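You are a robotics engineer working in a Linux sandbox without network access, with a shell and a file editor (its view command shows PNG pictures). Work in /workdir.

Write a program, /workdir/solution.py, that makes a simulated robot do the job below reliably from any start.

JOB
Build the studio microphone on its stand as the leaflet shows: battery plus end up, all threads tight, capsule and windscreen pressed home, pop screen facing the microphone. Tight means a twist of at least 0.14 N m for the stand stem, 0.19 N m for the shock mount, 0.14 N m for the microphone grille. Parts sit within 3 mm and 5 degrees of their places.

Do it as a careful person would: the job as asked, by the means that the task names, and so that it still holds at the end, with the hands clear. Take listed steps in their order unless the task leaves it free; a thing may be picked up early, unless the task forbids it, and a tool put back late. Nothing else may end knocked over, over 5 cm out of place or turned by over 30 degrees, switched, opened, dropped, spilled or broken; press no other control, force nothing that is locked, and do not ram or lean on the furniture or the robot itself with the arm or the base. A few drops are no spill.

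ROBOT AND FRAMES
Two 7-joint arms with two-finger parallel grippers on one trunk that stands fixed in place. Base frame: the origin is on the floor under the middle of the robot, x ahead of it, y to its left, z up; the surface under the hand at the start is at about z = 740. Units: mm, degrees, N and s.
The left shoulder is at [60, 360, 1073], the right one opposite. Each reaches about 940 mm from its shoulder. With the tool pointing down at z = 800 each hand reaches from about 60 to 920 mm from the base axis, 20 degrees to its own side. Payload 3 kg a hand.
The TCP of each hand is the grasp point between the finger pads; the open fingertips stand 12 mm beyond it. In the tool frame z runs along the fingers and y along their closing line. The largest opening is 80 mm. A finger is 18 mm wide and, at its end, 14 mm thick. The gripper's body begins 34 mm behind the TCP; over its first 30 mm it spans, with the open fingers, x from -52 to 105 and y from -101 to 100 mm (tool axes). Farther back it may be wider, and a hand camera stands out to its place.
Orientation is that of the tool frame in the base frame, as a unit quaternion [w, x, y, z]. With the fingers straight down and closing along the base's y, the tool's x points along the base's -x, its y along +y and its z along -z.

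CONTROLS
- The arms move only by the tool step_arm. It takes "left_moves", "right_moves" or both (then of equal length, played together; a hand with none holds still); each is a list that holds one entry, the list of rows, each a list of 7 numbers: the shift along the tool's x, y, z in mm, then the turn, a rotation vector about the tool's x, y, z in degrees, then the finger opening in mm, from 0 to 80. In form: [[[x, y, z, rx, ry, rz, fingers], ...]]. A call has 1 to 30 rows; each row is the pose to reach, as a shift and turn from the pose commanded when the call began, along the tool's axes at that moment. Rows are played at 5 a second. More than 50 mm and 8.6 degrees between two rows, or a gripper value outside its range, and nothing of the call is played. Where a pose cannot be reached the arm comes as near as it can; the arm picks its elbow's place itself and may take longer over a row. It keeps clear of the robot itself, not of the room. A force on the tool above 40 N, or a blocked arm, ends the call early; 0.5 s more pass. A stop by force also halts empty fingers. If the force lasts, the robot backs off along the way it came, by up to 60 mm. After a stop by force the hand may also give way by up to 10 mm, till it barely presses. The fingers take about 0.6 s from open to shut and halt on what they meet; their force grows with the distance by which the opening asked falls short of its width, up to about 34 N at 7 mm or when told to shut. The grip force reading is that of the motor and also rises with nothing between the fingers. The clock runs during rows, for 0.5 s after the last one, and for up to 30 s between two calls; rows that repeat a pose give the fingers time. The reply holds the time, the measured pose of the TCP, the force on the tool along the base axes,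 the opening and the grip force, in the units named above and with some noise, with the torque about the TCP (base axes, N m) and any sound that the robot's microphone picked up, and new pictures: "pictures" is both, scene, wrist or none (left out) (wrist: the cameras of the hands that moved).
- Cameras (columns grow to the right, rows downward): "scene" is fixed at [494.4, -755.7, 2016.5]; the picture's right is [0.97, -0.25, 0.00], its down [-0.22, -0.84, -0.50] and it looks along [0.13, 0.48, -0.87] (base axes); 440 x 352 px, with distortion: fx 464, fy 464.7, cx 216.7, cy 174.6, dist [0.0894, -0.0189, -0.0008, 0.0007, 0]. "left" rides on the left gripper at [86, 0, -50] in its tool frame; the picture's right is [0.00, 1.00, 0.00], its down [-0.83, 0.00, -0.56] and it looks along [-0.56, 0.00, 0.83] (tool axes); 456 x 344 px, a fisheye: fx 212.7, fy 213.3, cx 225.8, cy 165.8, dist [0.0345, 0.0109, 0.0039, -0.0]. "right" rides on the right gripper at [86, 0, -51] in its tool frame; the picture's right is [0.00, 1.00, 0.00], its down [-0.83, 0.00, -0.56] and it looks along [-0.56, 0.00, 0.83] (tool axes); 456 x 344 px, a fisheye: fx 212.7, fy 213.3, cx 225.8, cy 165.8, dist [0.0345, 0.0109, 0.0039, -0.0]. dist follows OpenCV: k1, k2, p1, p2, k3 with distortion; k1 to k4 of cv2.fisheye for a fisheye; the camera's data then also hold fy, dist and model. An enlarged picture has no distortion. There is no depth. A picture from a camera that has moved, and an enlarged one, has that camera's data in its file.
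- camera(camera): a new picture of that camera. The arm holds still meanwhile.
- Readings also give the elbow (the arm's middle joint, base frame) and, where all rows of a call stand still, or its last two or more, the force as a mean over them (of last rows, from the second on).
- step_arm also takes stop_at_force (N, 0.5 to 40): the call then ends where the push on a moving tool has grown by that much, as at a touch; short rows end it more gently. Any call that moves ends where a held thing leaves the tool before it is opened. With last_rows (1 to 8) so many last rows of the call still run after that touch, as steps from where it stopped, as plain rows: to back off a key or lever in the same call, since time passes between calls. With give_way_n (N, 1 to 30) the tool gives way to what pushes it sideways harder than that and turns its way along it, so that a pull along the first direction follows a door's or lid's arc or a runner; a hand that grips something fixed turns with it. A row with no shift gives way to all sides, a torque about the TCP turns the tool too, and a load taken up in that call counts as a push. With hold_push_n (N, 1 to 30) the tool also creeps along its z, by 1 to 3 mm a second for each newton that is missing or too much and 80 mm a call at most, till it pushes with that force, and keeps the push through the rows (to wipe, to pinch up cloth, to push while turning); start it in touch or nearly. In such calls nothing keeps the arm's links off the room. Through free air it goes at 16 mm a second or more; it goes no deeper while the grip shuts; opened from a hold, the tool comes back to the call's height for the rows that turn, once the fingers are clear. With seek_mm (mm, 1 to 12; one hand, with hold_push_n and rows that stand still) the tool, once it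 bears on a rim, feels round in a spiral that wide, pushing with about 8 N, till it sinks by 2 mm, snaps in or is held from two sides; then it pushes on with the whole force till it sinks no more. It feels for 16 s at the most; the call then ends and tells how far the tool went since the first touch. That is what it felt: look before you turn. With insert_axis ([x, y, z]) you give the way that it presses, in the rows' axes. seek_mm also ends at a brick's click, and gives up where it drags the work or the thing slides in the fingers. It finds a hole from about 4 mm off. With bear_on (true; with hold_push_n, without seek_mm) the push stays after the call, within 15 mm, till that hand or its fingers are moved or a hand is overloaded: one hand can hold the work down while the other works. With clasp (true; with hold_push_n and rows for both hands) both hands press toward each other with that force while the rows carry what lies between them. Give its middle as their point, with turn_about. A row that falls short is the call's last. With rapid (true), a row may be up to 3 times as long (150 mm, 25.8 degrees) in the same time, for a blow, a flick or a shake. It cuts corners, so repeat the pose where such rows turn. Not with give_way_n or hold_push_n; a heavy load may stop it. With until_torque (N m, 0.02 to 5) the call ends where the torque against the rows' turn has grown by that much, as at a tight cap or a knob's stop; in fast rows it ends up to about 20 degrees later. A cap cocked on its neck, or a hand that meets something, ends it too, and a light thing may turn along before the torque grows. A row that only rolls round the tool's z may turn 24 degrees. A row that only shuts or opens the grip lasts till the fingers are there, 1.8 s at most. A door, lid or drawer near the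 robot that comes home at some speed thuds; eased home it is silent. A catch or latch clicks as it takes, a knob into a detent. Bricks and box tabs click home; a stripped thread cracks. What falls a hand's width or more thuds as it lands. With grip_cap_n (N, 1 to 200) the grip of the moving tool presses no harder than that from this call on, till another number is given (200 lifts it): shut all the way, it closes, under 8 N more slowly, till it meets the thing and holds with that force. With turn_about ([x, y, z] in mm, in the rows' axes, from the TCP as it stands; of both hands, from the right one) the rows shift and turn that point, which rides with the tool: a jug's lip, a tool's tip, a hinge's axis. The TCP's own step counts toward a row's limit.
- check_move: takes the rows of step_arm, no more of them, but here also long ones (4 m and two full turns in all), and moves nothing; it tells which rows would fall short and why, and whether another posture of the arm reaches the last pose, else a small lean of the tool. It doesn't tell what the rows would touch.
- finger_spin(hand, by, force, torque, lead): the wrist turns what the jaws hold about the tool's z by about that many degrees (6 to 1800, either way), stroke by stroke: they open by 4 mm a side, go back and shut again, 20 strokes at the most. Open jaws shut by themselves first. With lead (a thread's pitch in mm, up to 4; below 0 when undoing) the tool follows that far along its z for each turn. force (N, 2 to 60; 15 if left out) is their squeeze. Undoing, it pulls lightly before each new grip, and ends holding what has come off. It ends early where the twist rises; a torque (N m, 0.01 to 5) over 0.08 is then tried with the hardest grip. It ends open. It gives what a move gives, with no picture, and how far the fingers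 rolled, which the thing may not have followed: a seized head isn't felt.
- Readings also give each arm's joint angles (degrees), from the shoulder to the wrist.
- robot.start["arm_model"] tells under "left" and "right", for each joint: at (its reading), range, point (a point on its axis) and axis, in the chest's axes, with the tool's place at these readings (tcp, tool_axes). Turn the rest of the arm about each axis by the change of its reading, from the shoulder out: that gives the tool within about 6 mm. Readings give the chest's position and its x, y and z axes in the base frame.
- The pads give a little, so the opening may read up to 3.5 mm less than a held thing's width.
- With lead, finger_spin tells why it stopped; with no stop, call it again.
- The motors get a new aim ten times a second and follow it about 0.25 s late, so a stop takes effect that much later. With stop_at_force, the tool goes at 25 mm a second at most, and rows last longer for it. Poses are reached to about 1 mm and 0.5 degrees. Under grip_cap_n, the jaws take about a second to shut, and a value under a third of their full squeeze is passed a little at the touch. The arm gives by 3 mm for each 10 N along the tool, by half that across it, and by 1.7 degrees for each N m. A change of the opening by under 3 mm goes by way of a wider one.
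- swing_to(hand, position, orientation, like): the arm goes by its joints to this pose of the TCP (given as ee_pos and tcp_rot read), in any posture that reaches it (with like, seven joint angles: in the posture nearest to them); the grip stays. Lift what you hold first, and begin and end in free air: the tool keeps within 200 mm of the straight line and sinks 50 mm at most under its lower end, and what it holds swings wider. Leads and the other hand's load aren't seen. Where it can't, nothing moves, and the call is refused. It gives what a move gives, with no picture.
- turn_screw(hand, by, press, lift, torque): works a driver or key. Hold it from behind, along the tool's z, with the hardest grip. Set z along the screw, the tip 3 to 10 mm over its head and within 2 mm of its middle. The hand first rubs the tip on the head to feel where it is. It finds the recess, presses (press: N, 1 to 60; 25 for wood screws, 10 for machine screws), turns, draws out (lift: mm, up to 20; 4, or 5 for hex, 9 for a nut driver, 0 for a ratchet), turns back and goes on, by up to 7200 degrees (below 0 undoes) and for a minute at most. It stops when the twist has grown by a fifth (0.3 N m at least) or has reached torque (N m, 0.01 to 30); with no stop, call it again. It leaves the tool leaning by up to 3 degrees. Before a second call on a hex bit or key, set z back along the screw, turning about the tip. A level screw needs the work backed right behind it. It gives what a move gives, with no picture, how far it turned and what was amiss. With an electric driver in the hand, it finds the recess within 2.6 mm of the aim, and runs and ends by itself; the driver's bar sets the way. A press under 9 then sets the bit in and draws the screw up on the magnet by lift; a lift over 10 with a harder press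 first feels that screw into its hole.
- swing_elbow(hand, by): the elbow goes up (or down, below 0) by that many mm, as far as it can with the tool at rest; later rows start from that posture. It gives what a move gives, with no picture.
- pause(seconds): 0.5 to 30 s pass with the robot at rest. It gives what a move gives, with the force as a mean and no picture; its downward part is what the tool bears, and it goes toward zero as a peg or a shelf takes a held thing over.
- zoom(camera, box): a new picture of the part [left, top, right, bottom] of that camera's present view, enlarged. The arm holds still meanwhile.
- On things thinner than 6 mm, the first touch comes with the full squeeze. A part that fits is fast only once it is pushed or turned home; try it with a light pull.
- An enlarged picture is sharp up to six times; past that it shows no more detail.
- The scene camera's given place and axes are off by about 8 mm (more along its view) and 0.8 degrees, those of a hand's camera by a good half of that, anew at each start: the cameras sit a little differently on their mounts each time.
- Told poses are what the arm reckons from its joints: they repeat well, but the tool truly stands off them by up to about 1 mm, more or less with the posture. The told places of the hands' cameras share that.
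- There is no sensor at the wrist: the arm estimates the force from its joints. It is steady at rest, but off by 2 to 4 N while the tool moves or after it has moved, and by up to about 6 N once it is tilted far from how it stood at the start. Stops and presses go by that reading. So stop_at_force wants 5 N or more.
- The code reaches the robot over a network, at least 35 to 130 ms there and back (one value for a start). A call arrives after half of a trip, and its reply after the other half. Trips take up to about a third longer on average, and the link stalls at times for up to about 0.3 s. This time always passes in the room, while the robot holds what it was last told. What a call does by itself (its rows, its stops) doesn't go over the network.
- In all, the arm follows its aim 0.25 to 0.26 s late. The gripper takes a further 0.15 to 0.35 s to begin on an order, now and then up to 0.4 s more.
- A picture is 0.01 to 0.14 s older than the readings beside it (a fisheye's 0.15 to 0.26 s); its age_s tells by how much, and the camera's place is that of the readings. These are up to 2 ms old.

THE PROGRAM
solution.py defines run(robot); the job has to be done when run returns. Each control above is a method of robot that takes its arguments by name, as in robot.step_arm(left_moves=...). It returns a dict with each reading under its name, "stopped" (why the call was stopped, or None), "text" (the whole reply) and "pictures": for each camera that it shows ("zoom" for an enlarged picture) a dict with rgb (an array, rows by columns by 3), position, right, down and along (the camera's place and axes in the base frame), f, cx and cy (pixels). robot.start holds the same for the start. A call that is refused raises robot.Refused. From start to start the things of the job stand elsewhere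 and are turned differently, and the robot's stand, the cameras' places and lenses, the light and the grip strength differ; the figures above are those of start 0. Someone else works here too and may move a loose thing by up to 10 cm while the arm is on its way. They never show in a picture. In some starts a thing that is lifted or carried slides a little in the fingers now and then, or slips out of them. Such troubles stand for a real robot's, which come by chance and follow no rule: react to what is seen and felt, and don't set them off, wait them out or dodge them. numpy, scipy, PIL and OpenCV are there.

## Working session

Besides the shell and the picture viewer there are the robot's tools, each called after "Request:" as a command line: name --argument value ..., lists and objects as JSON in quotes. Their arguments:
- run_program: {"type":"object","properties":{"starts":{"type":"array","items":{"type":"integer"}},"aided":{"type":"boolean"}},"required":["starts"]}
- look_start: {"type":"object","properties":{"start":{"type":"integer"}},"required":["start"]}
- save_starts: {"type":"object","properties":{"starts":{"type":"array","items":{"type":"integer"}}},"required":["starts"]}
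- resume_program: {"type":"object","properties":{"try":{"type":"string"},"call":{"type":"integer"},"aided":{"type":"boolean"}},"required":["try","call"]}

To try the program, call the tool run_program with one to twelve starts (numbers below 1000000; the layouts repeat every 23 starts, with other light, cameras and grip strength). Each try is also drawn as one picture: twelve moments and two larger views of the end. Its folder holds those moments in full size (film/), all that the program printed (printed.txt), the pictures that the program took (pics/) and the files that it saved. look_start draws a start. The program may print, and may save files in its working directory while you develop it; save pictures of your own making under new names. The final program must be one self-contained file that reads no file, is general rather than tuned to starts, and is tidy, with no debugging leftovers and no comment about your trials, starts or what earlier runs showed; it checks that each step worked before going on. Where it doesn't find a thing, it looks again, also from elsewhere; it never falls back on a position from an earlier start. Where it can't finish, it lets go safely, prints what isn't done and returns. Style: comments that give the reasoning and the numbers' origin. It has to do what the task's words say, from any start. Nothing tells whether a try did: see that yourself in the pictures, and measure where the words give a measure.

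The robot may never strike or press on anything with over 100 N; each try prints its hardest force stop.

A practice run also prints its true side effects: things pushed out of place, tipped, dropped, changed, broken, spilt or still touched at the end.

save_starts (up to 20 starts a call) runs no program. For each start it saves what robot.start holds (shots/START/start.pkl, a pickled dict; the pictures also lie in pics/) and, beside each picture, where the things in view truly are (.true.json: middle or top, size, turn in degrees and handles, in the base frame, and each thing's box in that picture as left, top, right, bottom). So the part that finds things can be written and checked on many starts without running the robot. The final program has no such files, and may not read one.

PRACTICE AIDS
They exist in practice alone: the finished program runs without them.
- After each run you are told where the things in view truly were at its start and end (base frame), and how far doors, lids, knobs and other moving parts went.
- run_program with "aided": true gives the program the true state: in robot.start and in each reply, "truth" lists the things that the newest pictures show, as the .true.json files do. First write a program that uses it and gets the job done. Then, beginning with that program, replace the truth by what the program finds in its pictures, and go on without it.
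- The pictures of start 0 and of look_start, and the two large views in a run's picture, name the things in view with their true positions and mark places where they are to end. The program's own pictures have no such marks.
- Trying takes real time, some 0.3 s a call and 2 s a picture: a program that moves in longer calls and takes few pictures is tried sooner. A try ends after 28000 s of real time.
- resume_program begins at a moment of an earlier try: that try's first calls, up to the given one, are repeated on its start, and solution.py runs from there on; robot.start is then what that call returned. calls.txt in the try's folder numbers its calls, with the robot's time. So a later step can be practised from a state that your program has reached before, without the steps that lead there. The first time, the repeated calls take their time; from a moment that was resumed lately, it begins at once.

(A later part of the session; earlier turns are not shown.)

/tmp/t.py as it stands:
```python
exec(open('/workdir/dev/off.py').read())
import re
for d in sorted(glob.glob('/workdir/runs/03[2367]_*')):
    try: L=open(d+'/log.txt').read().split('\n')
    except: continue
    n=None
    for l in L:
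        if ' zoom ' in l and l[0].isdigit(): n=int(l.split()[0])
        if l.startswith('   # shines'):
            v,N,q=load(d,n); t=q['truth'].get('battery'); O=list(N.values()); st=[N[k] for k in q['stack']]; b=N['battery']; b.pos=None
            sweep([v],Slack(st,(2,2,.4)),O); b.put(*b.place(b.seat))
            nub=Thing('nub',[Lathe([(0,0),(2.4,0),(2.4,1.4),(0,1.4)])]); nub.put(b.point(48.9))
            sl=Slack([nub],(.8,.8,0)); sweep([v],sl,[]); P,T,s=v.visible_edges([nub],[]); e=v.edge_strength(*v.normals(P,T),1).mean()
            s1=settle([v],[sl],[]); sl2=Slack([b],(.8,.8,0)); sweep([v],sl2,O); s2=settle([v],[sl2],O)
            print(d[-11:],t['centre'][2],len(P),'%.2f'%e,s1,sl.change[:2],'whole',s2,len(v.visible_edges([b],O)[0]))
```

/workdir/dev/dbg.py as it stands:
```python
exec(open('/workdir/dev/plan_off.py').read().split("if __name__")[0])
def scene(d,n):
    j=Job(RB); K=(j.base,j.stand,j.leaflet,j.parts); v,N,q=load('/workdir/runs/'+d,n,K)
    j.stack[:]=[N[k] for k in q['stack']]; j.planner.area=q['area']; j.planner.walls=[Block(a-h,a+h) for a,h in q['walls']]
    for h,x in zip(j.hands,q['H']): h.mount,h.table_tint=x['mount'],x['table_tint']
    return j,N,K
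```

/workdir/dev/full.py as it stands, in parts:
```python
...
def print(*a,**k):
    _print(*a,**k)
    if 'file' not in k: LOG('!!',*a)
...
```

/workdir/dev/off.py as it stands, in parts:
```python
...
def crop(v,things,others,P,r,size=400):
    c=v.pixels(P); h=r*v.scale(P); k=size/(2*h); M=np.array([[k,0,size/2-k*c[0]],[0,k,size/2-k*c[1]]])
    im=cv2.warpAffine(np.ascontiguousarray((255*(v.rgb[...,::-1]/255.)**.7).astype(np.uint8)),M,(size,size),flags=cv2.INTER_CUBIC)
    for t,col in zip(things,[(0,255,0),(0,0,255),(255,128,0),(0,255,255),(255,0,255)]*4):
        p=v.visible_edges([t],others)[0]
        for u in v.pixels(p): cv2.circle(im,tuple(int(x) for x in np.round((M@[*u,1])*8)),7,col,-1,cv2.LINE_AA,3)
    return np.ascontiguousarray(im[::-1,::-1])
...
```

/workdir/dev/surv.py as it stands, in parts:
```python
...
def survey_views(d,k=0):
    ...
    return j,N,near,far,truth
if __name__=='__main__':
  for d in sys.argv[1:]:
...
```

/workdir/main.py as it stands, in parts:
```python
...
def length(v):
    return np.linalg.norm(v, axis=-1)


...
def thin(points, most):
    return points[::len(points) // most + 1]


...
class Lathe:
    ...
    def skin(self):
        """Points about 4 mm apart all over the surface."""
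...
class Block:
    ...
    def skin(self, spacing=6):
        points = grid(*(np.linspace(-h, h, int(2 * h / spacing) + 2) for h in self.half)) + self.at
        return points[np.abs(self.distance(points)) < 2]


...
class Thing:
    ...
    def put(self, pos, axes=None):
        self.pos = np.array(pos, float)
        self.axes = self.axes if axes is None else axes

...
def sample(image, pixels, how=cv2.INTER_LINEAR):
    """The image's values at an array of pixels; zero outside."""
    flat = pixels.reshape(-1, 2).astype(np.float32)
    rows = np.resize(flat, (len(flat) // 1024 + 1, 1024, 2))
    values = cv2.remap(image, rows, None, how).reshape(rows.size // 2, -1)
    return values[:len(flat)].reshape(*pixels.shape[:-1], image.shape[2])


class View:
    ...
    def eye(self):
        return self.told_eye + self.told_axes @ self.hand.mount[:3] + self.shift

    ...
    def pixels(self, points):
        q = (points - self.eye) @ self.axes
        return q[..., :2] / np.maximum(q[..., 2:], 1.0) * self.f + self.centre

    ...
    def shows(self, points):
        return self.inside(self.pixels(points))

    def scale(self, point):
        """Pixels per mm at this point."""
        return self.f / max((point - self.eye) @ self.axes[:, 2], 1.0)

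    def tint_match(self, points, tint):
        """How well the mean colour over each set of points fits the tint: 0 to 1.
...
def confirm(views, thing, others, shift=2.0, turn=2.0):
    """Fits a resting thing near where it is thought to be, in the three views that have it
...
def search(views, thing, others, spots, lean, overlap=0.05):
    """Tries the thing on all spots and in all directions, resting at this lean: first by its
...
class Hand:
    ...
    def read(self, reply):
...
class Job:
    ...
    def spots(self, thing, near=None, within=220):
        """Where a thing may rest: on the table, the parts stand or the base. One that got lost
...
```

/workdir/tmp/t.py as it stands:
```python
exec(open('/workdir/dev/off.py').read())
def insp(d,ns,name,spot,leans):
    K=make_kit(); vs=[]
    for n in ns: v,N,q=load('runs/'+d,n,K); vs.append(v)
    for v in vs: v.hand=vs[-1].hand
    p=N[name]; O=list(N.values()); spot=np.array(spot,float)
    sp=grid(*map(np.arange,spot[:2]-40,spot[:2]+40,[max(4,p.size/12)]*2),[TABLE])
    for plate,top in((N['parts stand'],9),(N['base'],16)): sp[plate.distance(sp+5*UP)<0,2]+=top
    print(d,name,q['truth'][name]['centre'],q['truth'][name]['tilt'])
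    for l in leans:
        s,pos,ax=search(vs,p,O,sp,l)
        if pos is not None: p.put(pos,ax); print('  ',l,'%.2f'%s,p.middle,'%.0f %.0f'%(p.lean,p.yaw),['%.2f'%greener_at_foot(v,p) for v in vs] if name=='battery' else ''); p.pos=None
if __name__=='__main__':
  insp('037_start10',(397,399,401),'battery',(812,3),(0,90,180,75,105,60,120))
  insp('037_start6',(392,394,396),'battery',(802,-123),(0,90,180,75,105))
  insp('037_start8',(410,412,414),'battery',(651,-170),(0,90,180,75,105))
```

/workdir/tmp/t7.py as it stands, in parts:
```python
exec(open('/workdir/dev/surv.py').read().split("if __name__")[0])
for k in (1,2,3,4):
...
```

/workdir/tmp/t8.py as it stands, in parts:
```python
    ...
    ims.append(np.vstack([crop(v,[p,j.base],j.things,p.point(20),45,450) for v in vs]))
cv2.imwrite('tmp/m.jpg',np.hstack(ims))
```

```bash
cd /workdir; awk '/CK add shock/{c++} c>=1' runs/040_start80/log.txt | sed -n '52,140p' | cut -c1-190 | sed 's/stopped in row/STOP/; s/(left hand)//' | cut -c1-150
```

```text
   # find_on_mate shock mount [0.81] [790.05  50.   805.1 ] -96.0
   # on mate fit_024 ('level 44.53 (seat 39.7 stop 44.7)', array([ 0.31, -0.17,  0.  ]), 'skew 0.0') true [789.0, 50.0, 830.0] z805.0 yaw 28.0 tilt 0 
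230 step_ l 463.2 [790.2, 50.6, 880.2] F [0.3, 1.2, 0.3] T -0.15 w 69.4 [21, 62, 4, 50, -4, 68, 2]
231 step_ l 465.3 [790.2, 49.7, 851.3] F [-0.3, 0.4, 2.3] T -0.06 w 69.4 [21, 64, 4, 50, -4, 66, 2]
232 step_ l 466.8 [790.2, 49.4, 851.5] F [0.8, -1.3, 0.9] T -0.06 w 69.4 [28, 64, -9, 49, 9, 67, 94]
233 step_ l 469.1 [789.4, 49.5, 851.2] F [-1.8, -1.3, 2.0] T 0.02 w 56.0 [28, 64, -9, 49, 9, 67, 93]
234 step_ l 471.5 [790.1, 50.4, 850.3] F [-3.3, 2.1, -0.3] T -0.07 w 56.0 [14, 66, 18, 48, -18, 68, -91]
235 step_ l 473.2 [790.0, 50.3, 850.3] F [0.5, -1.1, -0.7] T -0.11 w 70.0 [14, 66, 18, 49, -18, 68, -91]
236 step_ l 475.7 [790.4, 49.9, 850.3] F [1.7, -1.1, 0.2] T -0.13 w 70.0 [28, 65, -10, 49, 10, 67, 94]
237 step_ l 478.0 [789.6, 49.9, 850.6] F [0.1, 0.0, 0.2] T -0.11 w 57.7 [28, 64, -10, 50, 9, 66, 93]
238 step_ l 480.4 [789.8, 50.0, 849.8] F [-2.5, 3.2, -1.2] T -0.12 w 57.7 [15, 66, 18, 48, -18, 68, -91]
239 step_ l 481.9 [789.7, 50.0, 849.8] F [0.3, 1.0, -1.4] T -0.1 w 69.7 [15, 66, 18, 49, -18, 68, -91]
240 step_ l 484.4 [790.5, 49.9, 849.4] F [2.1, -1.1, 0.9] T -0.12 w 69.7 [28, 65, -10, 49, 10, 67, 94]
241 step_ l 486.6 [790.0, 49.8, 849.2] F [-1.7, 0.8, 1.4] T -0.16 w 56.6 [28, 65, -10, 49, 9, 67, 94]
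242 step_ l 489.1 [789.6, 49.5, 848.5] F [-1.7, -0.9, 0.0] T -0.04 w 56.3 [14, 66, 18, 49, -18, 67, -91]
243 step_ l 490.3 [789.8, 49.6, 848.8] F [0.7, -1.0, -0.3] T -0.07 w 70.3 [15, 66, 17, 49, -17, 67, -90]
244 step_ l 492.9 [789.9, 49.6, 848.3] F [0.9, 0.1, 0.3] T -0.09 w 70.3 [28, 65, -10, 49, 10, 67, 94]
245 step_ l 494.9 [789.6, 49.3, 849.0] F [-2.6, -0.6, 1.3] T -0.02 w 57.7 [28, 65, -10, 48, 10, 67, 93]
246 step_ l 497.4 [789.3, 49.6, 848.1] F [1.1, 1.0, 0.3] T -0.11 w 57.7 [14, 65, 18, 50, -17, 67, -91]
247 step_ l 498.4 [790.4, 49.4, 848.5] F [0.5, 0.6, 0.1] T -0.12 w 69.4 [15, 66, 17, 49, -17, 67, -90]
248 step_ l 500.7 [790.9, 49.3, 848.6] F [0.4, 0.2, 0.4] T -0.12 w 69.4 [28, 65, -10, 49, 10, 66, 93]
249 step_ l 502.7 [789.7, 49.7, 847.9] F [-2.2, 0.5, 0.2] T -0.11 w 57.4 [28, 65, -10, 50, 10, 66, 93]
250 step_ l 506.6 [789.7, 50.2, 847.0] F [-2.3, 2.5, -0.7] T -0.15 w 57.4 [15, 66, 17, 49, -17, 67, -90]
251 step_ l 507.8 [790.2, 49.1, 847.0] F [1.0, 0.5, -1.2] T -0.03 w 69.4 [15, 66, 17, 48, -17, 68, -90]
252 step_ l 510.1 [790.3, 49.7, 847.9] F [-0.9, -0.7, -0.8] T -0.17 w 69.4 [28, 65, -10, 49, 10, 66, 93]
253 step_ l 512.1 [789.7, 49.5, 847.7] F [-4.5, -0.8, 0.5] T -0.11 w 56.6 [28, 65, -10, 50, 10, 66, 92]
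254 step_ l 516.5 [789.8, 48.6, 846.8] F [0.6, 1.6, -0.4] T -0.19 w 57.4 [17, 66, 12, 49, -12, 67, -57] STOP 15 : the torque grew by the amount asked;
255 step_ l 518.1 [789.8, 48.5, 846.8] F [1.3, 0.7, -0.6] T -0.12 w 69.2 [17, 65, 12, 49, -12, 67, -57]
256 step_ l 519.4 [790.6, 48.7, 847.2] F [-0.5, -0.6, -0.4] T -0.08 w 69.2 [21, 65, 4, 49, -4, 66, 2]
257 step_ l 521.0 [790.7, 49.4, 846.6] F [-0.8, 2.0, 0.4] T -0.08 w 57.1 [21, 65, 4, 49, -4, 66, 1]
258 step_ l 521.9 [790.7, 49.5, 846.6] F [-1.2, 1.9, 0.6] T 0.12 w 57.1 [21, 65, 4, 49, -4, 66, 0]
259 step_ l 522.8 [790.8, 49.5, 846.6] F [-0.8, 2.1, 0.9] T 0.3 w 57.1 [21, 65, 4, 49, -4, 66, -1]
260 step_ l 523.6 [790.9, 49.4, 846.6] F [-0.7, 2.0, 0.8] T 0.35 w 57.1 [21, 65, 4, 49, -4, 66, -1]
   # tighten shock mount True idle -0.10 0.22 0.40 0.45 | dyaw 0.9 0.8
261 step_ l 524.9 [790.0, 48.7, 846.7] F [0.7, -0.4, 0.1] T -0.14 w 70.0 [21, 65, 4, 49, -4, 66, -2]
262 step_ l 525.8 [790.0, 48.7, 846.6] F [1.6, -0.2, 0.7] T -0.14 w 70.0 [21, 65, 4, 49, -4, 66, 1]
263 step_ l 526.7 [790.1, 48.7, 846.8] F [1.5, 0.0, -0.5] T -0.08 w 70.0 [21, 65, 4, 49, -4, 66, -1]
264 step_ l 527.5 [790.1, 48.8, 846.8] F [0.4, -0.2, -1.0] T -0.13 w 70.0 [21, 65, 4, 49, -4, 66, 1]
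265 step_ l 528.4 [790.2, 48.8, 846.9] F [0.5, -0.1, -0.2] T -0.06 w 70.0 [21, 65, 4, 49, -4, 66, -2]
266 step_ l 529.2 [790.2, 48.9, 846.8] F [0.8, 0.3, -0.8] T -0.13 w 70.0 [21, 65, 4, 49, -4, 66, 1]
267 step_ l 530.0 [790.3, 49.1, 847.0] F [0.0, 0.5, -0.1] T -0.13 w 70.0 [21, 65, 4, 49, -4, 66, -1]
268 step_ l 530.9 [790.2, 49.0, 846.8] F [0.1, 1.6, 0.3] T -0.1 w 70.0 [21, 65, 4, 49, -4, 66, 1]
269 step_ l 532.6 [790.5, 49.6, 846.9] F [0.4, 4.2, 1.2] T -0.11 w 56.6 [21, 65, 4, 49, -4, 66, 2]
270 step_ l 533.5 [790.6, 49.6, 846.9] F [0.5, 4.4, 0.8] T -0.3 w 56.6 [21, 65, 4, 49, -4, 66, 2]
271 step_ l 534.4 [790.6, 49.6, 846.9] F [-0.1, 4.3, 0.6] T -0.32 w 56.6 [21, 65, 4, 49, -4, 66, 3]
272 step_ l 535.2 [790.6, 49.6, 846.9] F [-0.4, 3.7, 0.3] T -0.3 w 56.6 [21, 65, 3, 49, -4, 66, 4]
273 step_ l 536.1 [790.6, 49.6, 846.9] F [0.1, 3.5, 0.9] T -0.35 w 56.6 [22, 65, 3, 49, -4, 66, 5]
274 step_ l 537.0 [790.6, 49.6, 846.9] F [0.1, 3.3, 0.8] T -0.35 w 56.6 [22, 65, 3, 49, -3, 66, 6]
275 step_ l 537.8 [790.6, 49.6, 847.0] F [0.4, 3.6, 1.0] T -0.31 w 56.6 [22, 65, 3, 49, -3, 66, 7]
276 step_ l 538.6 [790.6, 49.7, 847.0] F [0.5, 2.8, 1.3] T -0.3 w 56.6 [22, 65, 3, 49, -3, 66, 8]
277 step_ l 539.5 [790.6, 49.7, 847.0] F [0.3, 3.0, 0.5] T -0.33 w 56.6 [22, 65, 3, 49, -3, 66, 8]
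278 step_ l 540.4 [790.6, 49.7, 847.0] F [0.4, 3.4, 1.3] T -0.31 w 56.6 [22, 65, 2, 49, -3, 66, 10]
279 step_ l 541.2 [790.6, 49.7, 847.0] F [0.3, 4.2, 1.1] T -0.32 w 56.6 [22, 65, 2, 49, -2, 66, 11]
280 step_ l 542.5 [790.2, 48.3, 846.9] F [1.0, 0.1, 1.0] T -0.14 w 69.4 [22, 65, 2, 49, -3, 66, 11]
   # undo shock mount -0.17 -0.20 -0.17 -0.22 -0.22 -0.18 -0.17 -0.21 -0.18 -0.20
281 step_ l 543.9 [790.3, 49.0, 847.3] F [1.0, -0.9, -0.3] T -0.15 w 69.4 [28, 65, -10, 49, 10, 67, 94]
282 step_ l 546.0 [789.3, 48.9, 847.3] F [-2.7, 1.7, 2.2] T -0.12 w 57.4 [28, 65, -10, 49, 10, 67, 93]
283 step_ l 548.0 [787.6, 47.0, 846.7] F [-3.1, -4.4, 0.6] T -0.29 w 55.2 [23, 64, 1, 50, -1, 66, 24] STOP 5 : the torque grew by the amount asked; th
284 step_ l 549.7 [787.4, 47.0, 846.7] F [1.9, 0.6, -0.3] T -0.12 w 70.0 [23, 64, 1, 50, -1, 66, 24]
285 step_ l 550.6 [789.9, 49.7, 846.6] F [-0.3, -0.7, 0.0] T -0.14 w 70.0 [21, 65, 4, 49, -4, 66, 1]
286 step_ l 552.2 [790.5, 51.2, 846.7] F [0.6, 1.9, 0.5] T -0.23 w 55.7 [21, 65, 4, 49, -4, 66, 1]
287 step_ l 553.1 [790.7, 51.5, 846.7] F [0.1, 1.9, 0.6] T 0.03 w 55.7 [21, 65, 4, 49, -5, 66, 0]
288 step_ l 553.9 [790.6, 52.0, 846.7] F [3.3, 2.2, 0.0] T 0.05 w 55.7 [21, 64, 4, 50, -5, 66, -2]
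289 step_ l 554.8 [790.8, 52.3, 846.7] F [5.1, 1.3, -0.2] T -0.01 w 55.7 [21, 64, 5, 50, -5, 66, -4]
290 step_ l 555.6 [791.2, 52.7, 846.4] F [4.9, 1.4, -0.1] T 0.06 w 55.7 [20, 64, 5, 50, -6, 66, -6]
291 step_ l 556.5 [791.2, 52.9, 846.4] F [0.3, 4.9, 0.7] T 0.28 w 55.7 [20, 65, 5, 50, -6, 66, -7]
292 step_ l 557.3 [790.8, 53.5, 846.7] F [2.4, 6.2, 0.1] T 0.18 w 55.7 [20, 64, 5, 50, -6, 66, -8]
293 step_ l 558.2 [790.7, 54.0, 846.8] F [-0.9, 6.8, 1.2] T -0.07 w 55.7 [20, 65, 6, 49, -6, 67, -10]
294 step_ l 559.8 [790.7, 54.9, 846.5] F [-1.6, 9.6, 1.0] T -0.03 w 54.9 [20, 64, 6, 50, -6, 66, -12]
295 step_ l 560.6 [791.2, 55.3, 846.6] F [0.1, 9.2, 0.4] T 0.09 w 54.3 [20, 65, 6, 50, -7, 66, -14]
296 step_ l 561.5 [791.0, 55.8, 846.5] F [1.7, 9.4, -0.6] T 0.11 w 54.0 [20, 64, 6, 51, -7, 66, -14]
297 step_ l 562.9 [791.1, 56.0, 846.3] F [1.0, 9.7, 0.2] T 0.06 w 53.8 [20, 64, 6, 51, -7, 66, -15]
298 step_ l 563.8 [792.0, 55.8, 846.6] F [2.8, 9.1, -0.1] T 0.05 w 53.5 [20, 65, 7, 49, -7, 67, -17]
299 step_ l 564.6 [792.4, 55.7, 846.5] F [5.6, 8.7, -0.4] T 0.01 w 53.2 [19, 65, 7, 49, -8, 66, -19]
300 step_ l 566.1 [792.8, 55.8, 846.6] F [5.4, 9.4, 0.3] T -0.09 w 52.6 [19, 65, 7, 49, -8, 66, -21]
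301 step_ l 566.9 [792.6, 56.7, 846.6] F [5.6, 9.9, -0.1] T 0.07 w 52.4 [19, 65, 7, 50, -8, 66, -23]
302 step_ l 567.7 [792.5, 56.7, 846.9] F [7.0, 10.2, 0.1] T 0.08 w 52.1 [19, 65, 8, 50, -8, 66, -24]
303 step_ l 568.6 [791.2, 55.3, 846.4] F [4.4, 9.4, -0.2] T 0.04 w 52.1 [19, 64, 8, 50, -8, 66, -25]
304 step_ l 570.0 [791.8, 55.0, 846.6] F [3.8, 8.6, 0.3] T 0.23 w 51.8 [19, 65, 8, 49, -9, 66, -26]
305 step_ l 570.9 [792.3, 56.0, 846.3] F [2.8, 10.4, 1.3] T -0.07 w 51.0 [19, 65, 8, 49, -9, 66, -28]
306 step_ l 571.8 [791.1, 56.4, 846.7] F [0.5, 12.1, 1.2] T -0.02 w 48.2 [18, 65, 8, 49, -9, 67, -30]
307 step_ l 573.3 [791.2, 56.4, 846.8] F [2.2, 11.8, 0.9] T -0.09 w 45.9 [18, 64, 9, 50, -9, 66, -32]
308 step_ l 574.8 [791.8, 55.8, 847.0] F [2.1, 10.6, 0.1] T 0.01 w 44.2 [18, 65, 9, 49, -10, 67, -34]
309 step_ l 576.7 [791.7, 56.8, 846.8] F [2.5, 12.0, 0.3] T 0.03 w 43.1 [18, 64, 9, 50, -10, 66, -36]
   # tighten shock mount False idle -0.14 0.17 0.19 0.13 0.20 0.42 0.32 0.07 0.11 0.23 0.25 0.20 0.19 0.15 0.05 0.21 0.22 0.18 0.37 0.07 0.12 0.05 0.1
310 step_ l 579.4 [791.2, 58.1, 846.8] F [1.0, -0.6, 0.8] T -0.19 w 70.0 [18, 64, 9, 51, -10, 66, -36]
311 step_ l 581.4 [788.2, 42.6, 847.5] F [-0.8, -11.9, 2.2] T -0.68 w 70.3 [28, 65, -10, 49, 9, 67, 92]
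312 step_ l 587.3 [789.8, 50.8, 846.6] F [0.3, -2.2, 1.7] T -0.13 w 0.0 [28, 65, -10, 50, 9, 66, 92]
!! setback: the fingers shut to 0.0 mm, not 57.8
```

```bash
cd /workdir; grep -m16 "^   # [a-z ]* \[.*yaw" runs/040_start82/log.txt | cut -c1-150; grep -n "# pick" runs/040_start82/log.txt | tail -1; cat > tmp/t11.py <<'E'
exec(open('/workdir/dev/surv.py').read().split("if __name__")[0])
j,N,near,far,truth=survey_views('040_start82',0); p=N['capsule']; ims=[]
f=p.pos.copy()
for P in (f,np.array([686,64,740.])):
    p.put(P,np.eye(3)); s=confirm(near,p,j.things); print(p.pos,s,[(round(float(v.tint_match(thin(p.skin(),60),p.tint)),2)) for v in near if v.shows(p.middle)])
    vs=sorted((v for v in near if v.shows(p.middle)),key=lambda v:length(v.pixels(p.middle)-v.centre))[:3]
    for v in vs:
        m=sample(v.tints,v.pixels(thin(p.skin(),60))).mean(0); print('  ',m[:3]/m[3]-v.hand.table_tint,m[3])
    ims.append(np.hstack([crop(v,[p],j.things,p.middle,60,300) for v in vs]))
cv2.imwrite('tmp/m.jpg',np.vstack(ims))
p.pos=None; print(search(near,p,j.things,j.spots(p),0))
E
python3 tmp/t11.py
```

```text
   # base [789.62  24.66 740.  ] yaw -89.9 lean 0 true [790.0, 25.0, 760.0] z740.0 yaw -90.0 tilt 0
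   # parts stand [ 711.08 -239.51  739.51] yaw -102.6 lean 0 true [712.0, -241.0, 764.0] z740.0 yaw -103.0 tilt 0
   # leaflet [966.95 153.07 740.  ] yaw -12.1 lean 30 None
   # stem [672.91 134.16 740.06] yaw 0.0 lean 0 true [673.0, 135.0, 765.0] z740.0 yaw -148.0 tilt 0
   # shock mount [781.81 218.6  739.76] yaw 0.0 lean 0 true [781.0, 219.0, 765.0] z740.0 yaw 169.0 tilt 0
   # body [ 765.16 -110.33  739.61] yaw -0.0 lean 0 true [766.0, -112.0, 797.0] z740.0 yaw 112.0 tilt 0
   # name cube [867.41 254.56 739.94] yaw 50.6 lean 0 true [868.0, 255.0, 755.0] z740.0 yaw -40.0 tilt 0
   # battery [648.33 -97.26 739.92] yaw 0.0 lean 0 true [649.0, -99.0, 765.0] z740.0 yaw 173.0 tilt 0
   # ring [718.35 380.74 739.95] yaw -0.0 lean 0 true [719.0, 381.0, 744.0] z740.0 yaw 17.0 tilt 0
   # capsule [ 674.89 -169.95  749.04] yaw -0.0 lean 0 true [686.0, 64.0, 756.0] z740.0 yaw 55.0 tilt 0
   # grille [657.03 344.35 739.98] yaw 0.0 lean 0 true [658.0, 345.0, 765.0] z740.0 yaw 8.0 tilt 0
   # windscreen [680.83 249.62 739.96] yaw -0.0 lean 0 true [680.0, 250.0, 767.0] z740.0 yaw -38.0 tilt 0
   # post [ 746.5  -253.68  748.45] yaw -103.0 lean 0 true [748.0, -255.0, 819.0] z749.0 yaw -103.0 tilt 0
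   # pop screen [ 704.68 -304.53  770.34] yaw -102.3 lean 0 true [706.0, -305.0, 824.0] z771.0 yaw -103.0 tilt 0
   # off [ 0.63  0.95 20.57] lean 0.4 skew 0.0 held_at [-0.24  0.21  0.08] true [790.0, 50.0, 817.0] z792.0 yaw -152.0 tilt 0
   # off [-0.14 -0.68  3.78] lean 0.1 skew 0.0 held_at [-0.19 -0.2  -0.08] true [790.0, 49.0, 801.0] z776.0 yaw -152.0 tilt 0
604:   # pick fit_043 [0.78] ('capsule', array([ 5.99, -6.03, -0.17,  0.  ,  0.  ,  0.  ])) shift [-0.  0.  0.]
[ 674.69 -170.23  749.06] 0.5728370814049466 [0.52, 0.42, 0.48, 0.52]
   [-0.23  0.38  0.07] 1.0
   [-0.27  0.38  0.07] 1.0
   [-0.26  0.39  0.07] 1.0
[684.45  65.18 739.95] 0.8044088176352705 [0.99, 0.98, 1.0, 0.99]
   [-0.49  0.65  0.17] 1.0
   [-0.46  0.64  0.17] 1.0
   [-0.61  0.63  0.17] 1.0
(np.float64(0.5861455549806976), array([ 674.89, -169.95,  749.04]), array([[ 1.,  0., -0.],
       [-0.,  1., -0.],
       [ 0.,  0.,  1.]]))
```

View /workdir/tmp/m.jpg

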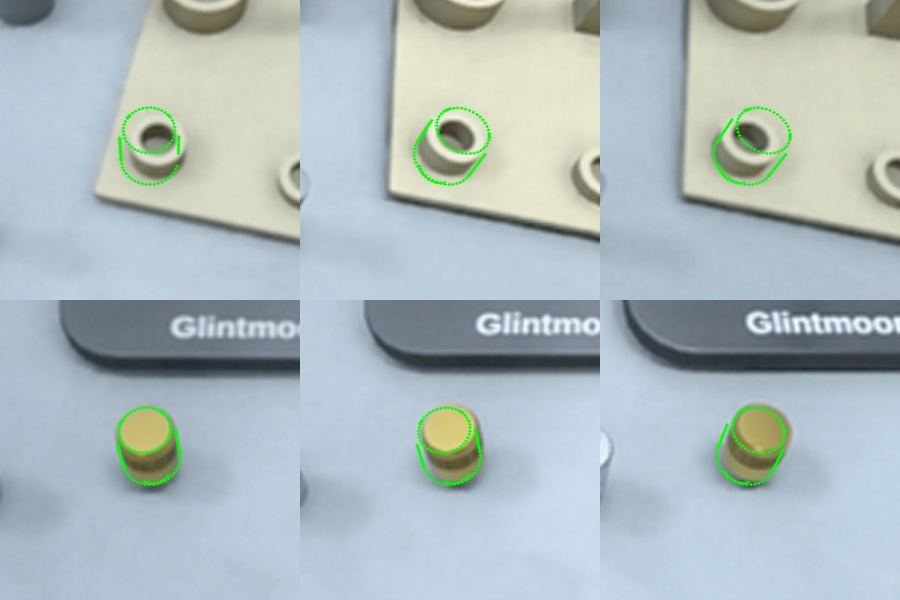

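```bash
cd /workdir; cat > tmp/t11.py <<'E'
exec(open('/workdir/dev/surv.py').read().split("if __name__")[0])
j,N,near,far,truth=survey_views('040_start82',0); p=N['capsule']; p.pos=None
_c=confirm
def confirm(views,thing,*a):
    was=thing.pos.copy(); s=_c(views,thing,*a); f=sys._getframe(1).f_locals
    print('%.2f'%f['score'],was,'->',thing.pos,'%.2f'%s,len(f['found'])); return s
print(search(near,p,j.things,j.spots(p),0)[:2])
for v in near:
    P=np.array([686,64,756.])
    if v.shows(P): print(v.hand.side,v.pixels(P),v.scale(P),v.hand.mount)
E
python3 tmp/t11.py
```

```text
1.50 [682.  64. 740.] -> [680.49  64.72 739.95] 0.57 12
0.89 [ 674. -168.  749.] -> [ 674.89 -169.95  749.04] 0.59 12
0.81 [ 746. -252.  749.] -> [ 743.83 -255.29  749.05] 0.76 12
0.67 [706. 376. 740.] -> [708.64 378.44 740.04] 0.54 12
0.64 [ 658. -236.  749.] -> [ 658.72 -235.9   749.02] 0.46 12
0.52 [ 702. -300.  749.] -> [ 701.67 -299.79  748.97] 0.59 12
0.46 [ 710. -524.  740.] -> [ 713.02 -525.03  740.08] 0.40 12
0.43 [ 750. -180.  749.] -> [ 750.   -186.08  748.99] 0.55 12
(np.float64(0.5861455549806976), array([ 674.89, -169.95,  749.04]))
left [130.22 238.64] 0.8561463816708149 [-1.25  2.63 -3.05  0.6  -0.13 -0.23]
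left [283.93 239.48] 0.8570381219523613 [-1.25  2.63 -3.05  0.6  -0.13 -0.23]
right [431.49 239.91] 0.8561744102911016 [ 3.48 -1.54 -1.39 -0.    0.53 -0.24]
right [277.21 237.5 ] 0.8606774745966853 [ 3.48 -1.54 -1.39 -0.    0.53 -0.24]
```

```bash
cd /workdir; grep -h "# tighten" runs/03[89]_*/log.txt runs/040_*/log.txt | sed 's/ | dyaw.*//; s/   # tighten //; s/0\.//g' | sort | awk '{printf "%s; ", $0; if (NR%3==0) print ""}' | sed 's/shock mount/M/g; s/grille/G/g; s/stem/S/g; s/True idle/T/g; s/False idle/F/g' | cut -c1-330; for d in runs/039_start6 runs/039_start12 runs/040_start72; do grep -B12 "# tighten" $d/log.txt | grep "torque grew" | cut -c1-125; done
```

```text
G F 10 02 01 -08 -07 -04 -11 -07 -04 -10 -09; G F 13 03 04 -02 -01 11 01 18 11 16 09; G F 24 10 19 13 16 17 11 08 03 -05 -08; 
G T -00 24 20 15 02 14 29 31 30; G T -01 26 14 32 36 38; G T -01 45 40 44; 
G T -02 13 12 01 03 25 35 39; G T -02 32 31 38; G T -03 23 30 47; 
G T -05 39 42 44; G T -06 26 16 01 05 14 25 31 42; G T -07 18 14 17 16 17 43 51; 
G T -10 22 38 34; G T -11 23 24 29 41; G T -11 30 38 45; 
G T -18 25 25 23 26 32 33; G T 00 51 56; G T 01 48 33 32; 
G T 03 07 15 28 29 43; G T 03 16 02 12 37 31 45; G T 07 29 27 30 32; 
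G T 08 17 12 10 14 16 13 14 26 29 25 23 46; G T 10 47 54; G T 13 24 18 09 08 00 17 26 35 34; 
G T 13 37 48 46; G T 13 39 38 18; G T 17 28 17 10 10 -01 05 28 30 26 12 39 33 30; 
G T 24 22 36 35; G T 25 03 24 30 13 05 22 18 07 23 33 35; M F -14 17 19 13 20 42 32 07 11 23 25 20 19 15 05 21 22 18 37 07 12 05 15 17; 
M F 04 17 14 15 02 -03 -03 -08 -02 21 18; M F 10 -01 16 17 05 08 19 -01 -02 11 02; M F 10 15 12 14 07 05 -07 -06 -06 -06 -09; 
M F 10 23 27 24 25 19 22 25 39 36 20 14 20 19 02 -14; M F 12 08 04 07 19 -03 08 07 10 07 05; M F 18 10 03 03 -03 -05 06 01 -02 08 04; 
M T -01 54 43 56; M T -02 25 32 34 33 35; M T -02 55 61; 
M T -06 25 25 26 25 26 23 27 16 14 28 30 18 21 31 33 33 44; M T -06 61 53; M T -10 16 16 06 09 00 33 50 46; 
M T -10 22 40 45; M T -11 12 11 02 19 23 30 29 29 25 33 57; M T 01 18 20 58 55; 
M T 01 26 21 27 32 36 29 32 41; M T 01 61 73; M T 02 08 13 11 14 38 36 36; 
M T 03 06 10 17 10 12 17 36 65; M T 03 17 20 21 28 33 30 34 38; M T 03 34 29 27 24 34 48; 
M T 03 40 39 34; M T 04 29 26 28 26 26 19 28 24 21 21 19 22 19 06 01 19 57 60; M T 05 38 38 29; 
M T 05 61 56; M T 07 00 03 32 33 36 38; M T 07 22 19 78; 
M T 08 03 09 24 29 16 19 22 30 28 23 13 27 26 27 37 34 36; M T 09 12 04 25 27 29 29 38 25 29 15 32 49 45; M T 10 11 11 26 27 31 32 42; 
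M T 10 19 17 14 25 23 28 37 44; M T 12 61 66; M T 13 32 13 12 23 39 43; 
M T 14 11 48 73; M T 14 28 18 19 31 62; M T 17 08 30 35 28 47; 
S F -03 11 -04 -04 -08 01 00 -16 10 -04 -09; S F 04 12 24 30 31 19 23 04 18 04 07; S F 12 01 -04 -02 08 14 14 14 05 00 02; 
S T -00 21 27 31 19 09 12 33 38 41; S T -00 35 40 38; S T -01 12 28 21 21 42 36; 
S T -01 20 18 28 42; S T -01 23 25 34 39; S T -01 27 32 44; 
S T -02 -04 24 21 33 35; S T -02 34 34 35; S T -03 45 46; 
S T -04 16 29 20 25 33 22 16 31 16 34 42; S T -06 20 17 14 22 26 23 20 17 22 22 64; S T -08 11 21 19 16 20 23 31 45; 
S T -10 35 30 33; S T -16 29 36 35; S T 01 -01 16 35 46; 
S T 01 35 31 26; S T 01 56 42; S T 03 17 14 11 44 45; 
S T 04 19 15 15 13 18 11 10 13 16 33 27 36; S T 04 24 27 23 23 33 43; S T 05 19 21 42 39; 
S T 06 23 27 28 28 31 30; S T 06 48 48; S T 07 -00 06 07 -00 07 21 29 30 28; 
S T 09 19 17 21 52; S T 09 48 51; S T 11 04 11 15 26 27 21 20 14 30 29 35; 
S T 13 17 16 26 30 21 12 18 23 25 23 09 20 39 40; S T 13 20 16 06 14 15 32 25 41; S T 14 25 21 17 26 58; 
S T 15 33 46 49; 
208 step_ r 385.5 [737.7, -1.5, 846.6] F [-0.8, 1.5, 0.1] T 0.11 w 57.0 [30, 56, -3, 66, 3, 58, -55] stopped in row 5 (right 
411 step_ r 742.8 [736.8, -1.5, 965.1] F [-1.8, 0.9, -1.0] T 0.21 w 41.2 [26, 47, 3, 63, -2, 70, 23] stopped in row 11 (right
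166 step_ l 332.2 [788.9, 49.2, 846.7] F [-0.7, 2.1, -0.3] T 0.0 w 56.8 [19, 65, 9, 50, -8, 66, -30] stopped in row 12 (left 
111 step_ l 241.9 [790.1, 99.6, 789.8] F [-2.5, -1.3, 0.6] T -0.01 w 21.6 [19, 64, 1, 59, -1, 57, -33] stopped in row 13 (lef
141 step_ l 268.9 [789.9, 99.4, 789.4] F [-0.1, -2.2, 1.4] T 0.12 w 21.0 [28, 65, -15, 59, 16, 58, 73] stopped in row 3 (left
209 step_ l 377.8 [789.7, 100.0, 846.5] F [-1.6, -0.3, 1.7] T -0.03 w 57.6 [20, 58, 0, 61, 0, 61, -8] stopped in row 10 (left
265 step_ l 431.4 [790.3, 99.8, 846.8] F [-2.1, 0.2, 0.7] T 0.04 w 57.6 [28, 59, -14, 61, 14, 62, 89] stopped in row 2 (left 
507 step_ l 825.9 [789.9, 100.5, 966.6] F [0.2, -0.1, 2.8] T -0.04 w 41.1 [27, 51, -13, 57, 10, 73, 71] stopped in row 3 (lef
```

```bash
cd /workdir && ls && wc -l src/*.py dev/*.py && cat b.sh
```

```text
b.sh
dev
main.py
old
pics
runs
shots
solution.py
src
start0
tmp
   405 src/a_core.py
   331 src/b_vision.py
   205 src/c_hand.py
   355 src/d_plan.py
   572 src/e_job.py
    27 dev/al.py
    23 dev/common.py
     6 dev/dbg.py
    71 dev/dims.py
    20 dev/dims2.py
    29 dev/dims3.py
    10 dev/dims4.py
    10 dev/drop.py
    27 dev/drops.py
    17 dev/e1.py
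     6 dev/e10.py
    28 dev/e11.py
    12 dev/e12.py
    21 dev/e13.py
    25 dev/e14.py
    23 dev/e15.py
    19 dev/e16.py
    22 dev/e17.py
    16 dev/e2.py
    13 dev/e3.py
    15 dev/e4.py
     8 dev/e5.py
    12 dev/e6.py
    14 dev/e7.py
    13 dev/e8.py
    20 dev/e9.py
     5 dev/ed.py
    54 dev/exp.py
   103 dev/full.py
    13 dev/leafshots.py
    41 dev/lib0.py
    44 dev/lib1.py
    27 dev/lie_off.py
     8 dev/m.py
    16 dev/mont.py
    31 dev/off.py
    27 dev/onmate.py
    38 dev/plan_off.py
     2 dev/pre1.py
    12 dev/r.py
    19 dev/s.py
    11 dev/skew.py
    24 dev/surv.py
    15 dev/t1.py
    11 dev/undo.py
    80 dev/vis1.py
     7 dev/vv.py
  2963 total
#!/bin/bash
cd /workdir; cat src/*.py > main.py
if [ -n "$1" ]; then cat main.py dev/common.py > solution.py; for t in "$@"; do cat dev/$t.py >> solution.py; done; else cp main.py solution.py; fi
python3 -c "import ast;ast.parse(open('solution.py').read())"
```

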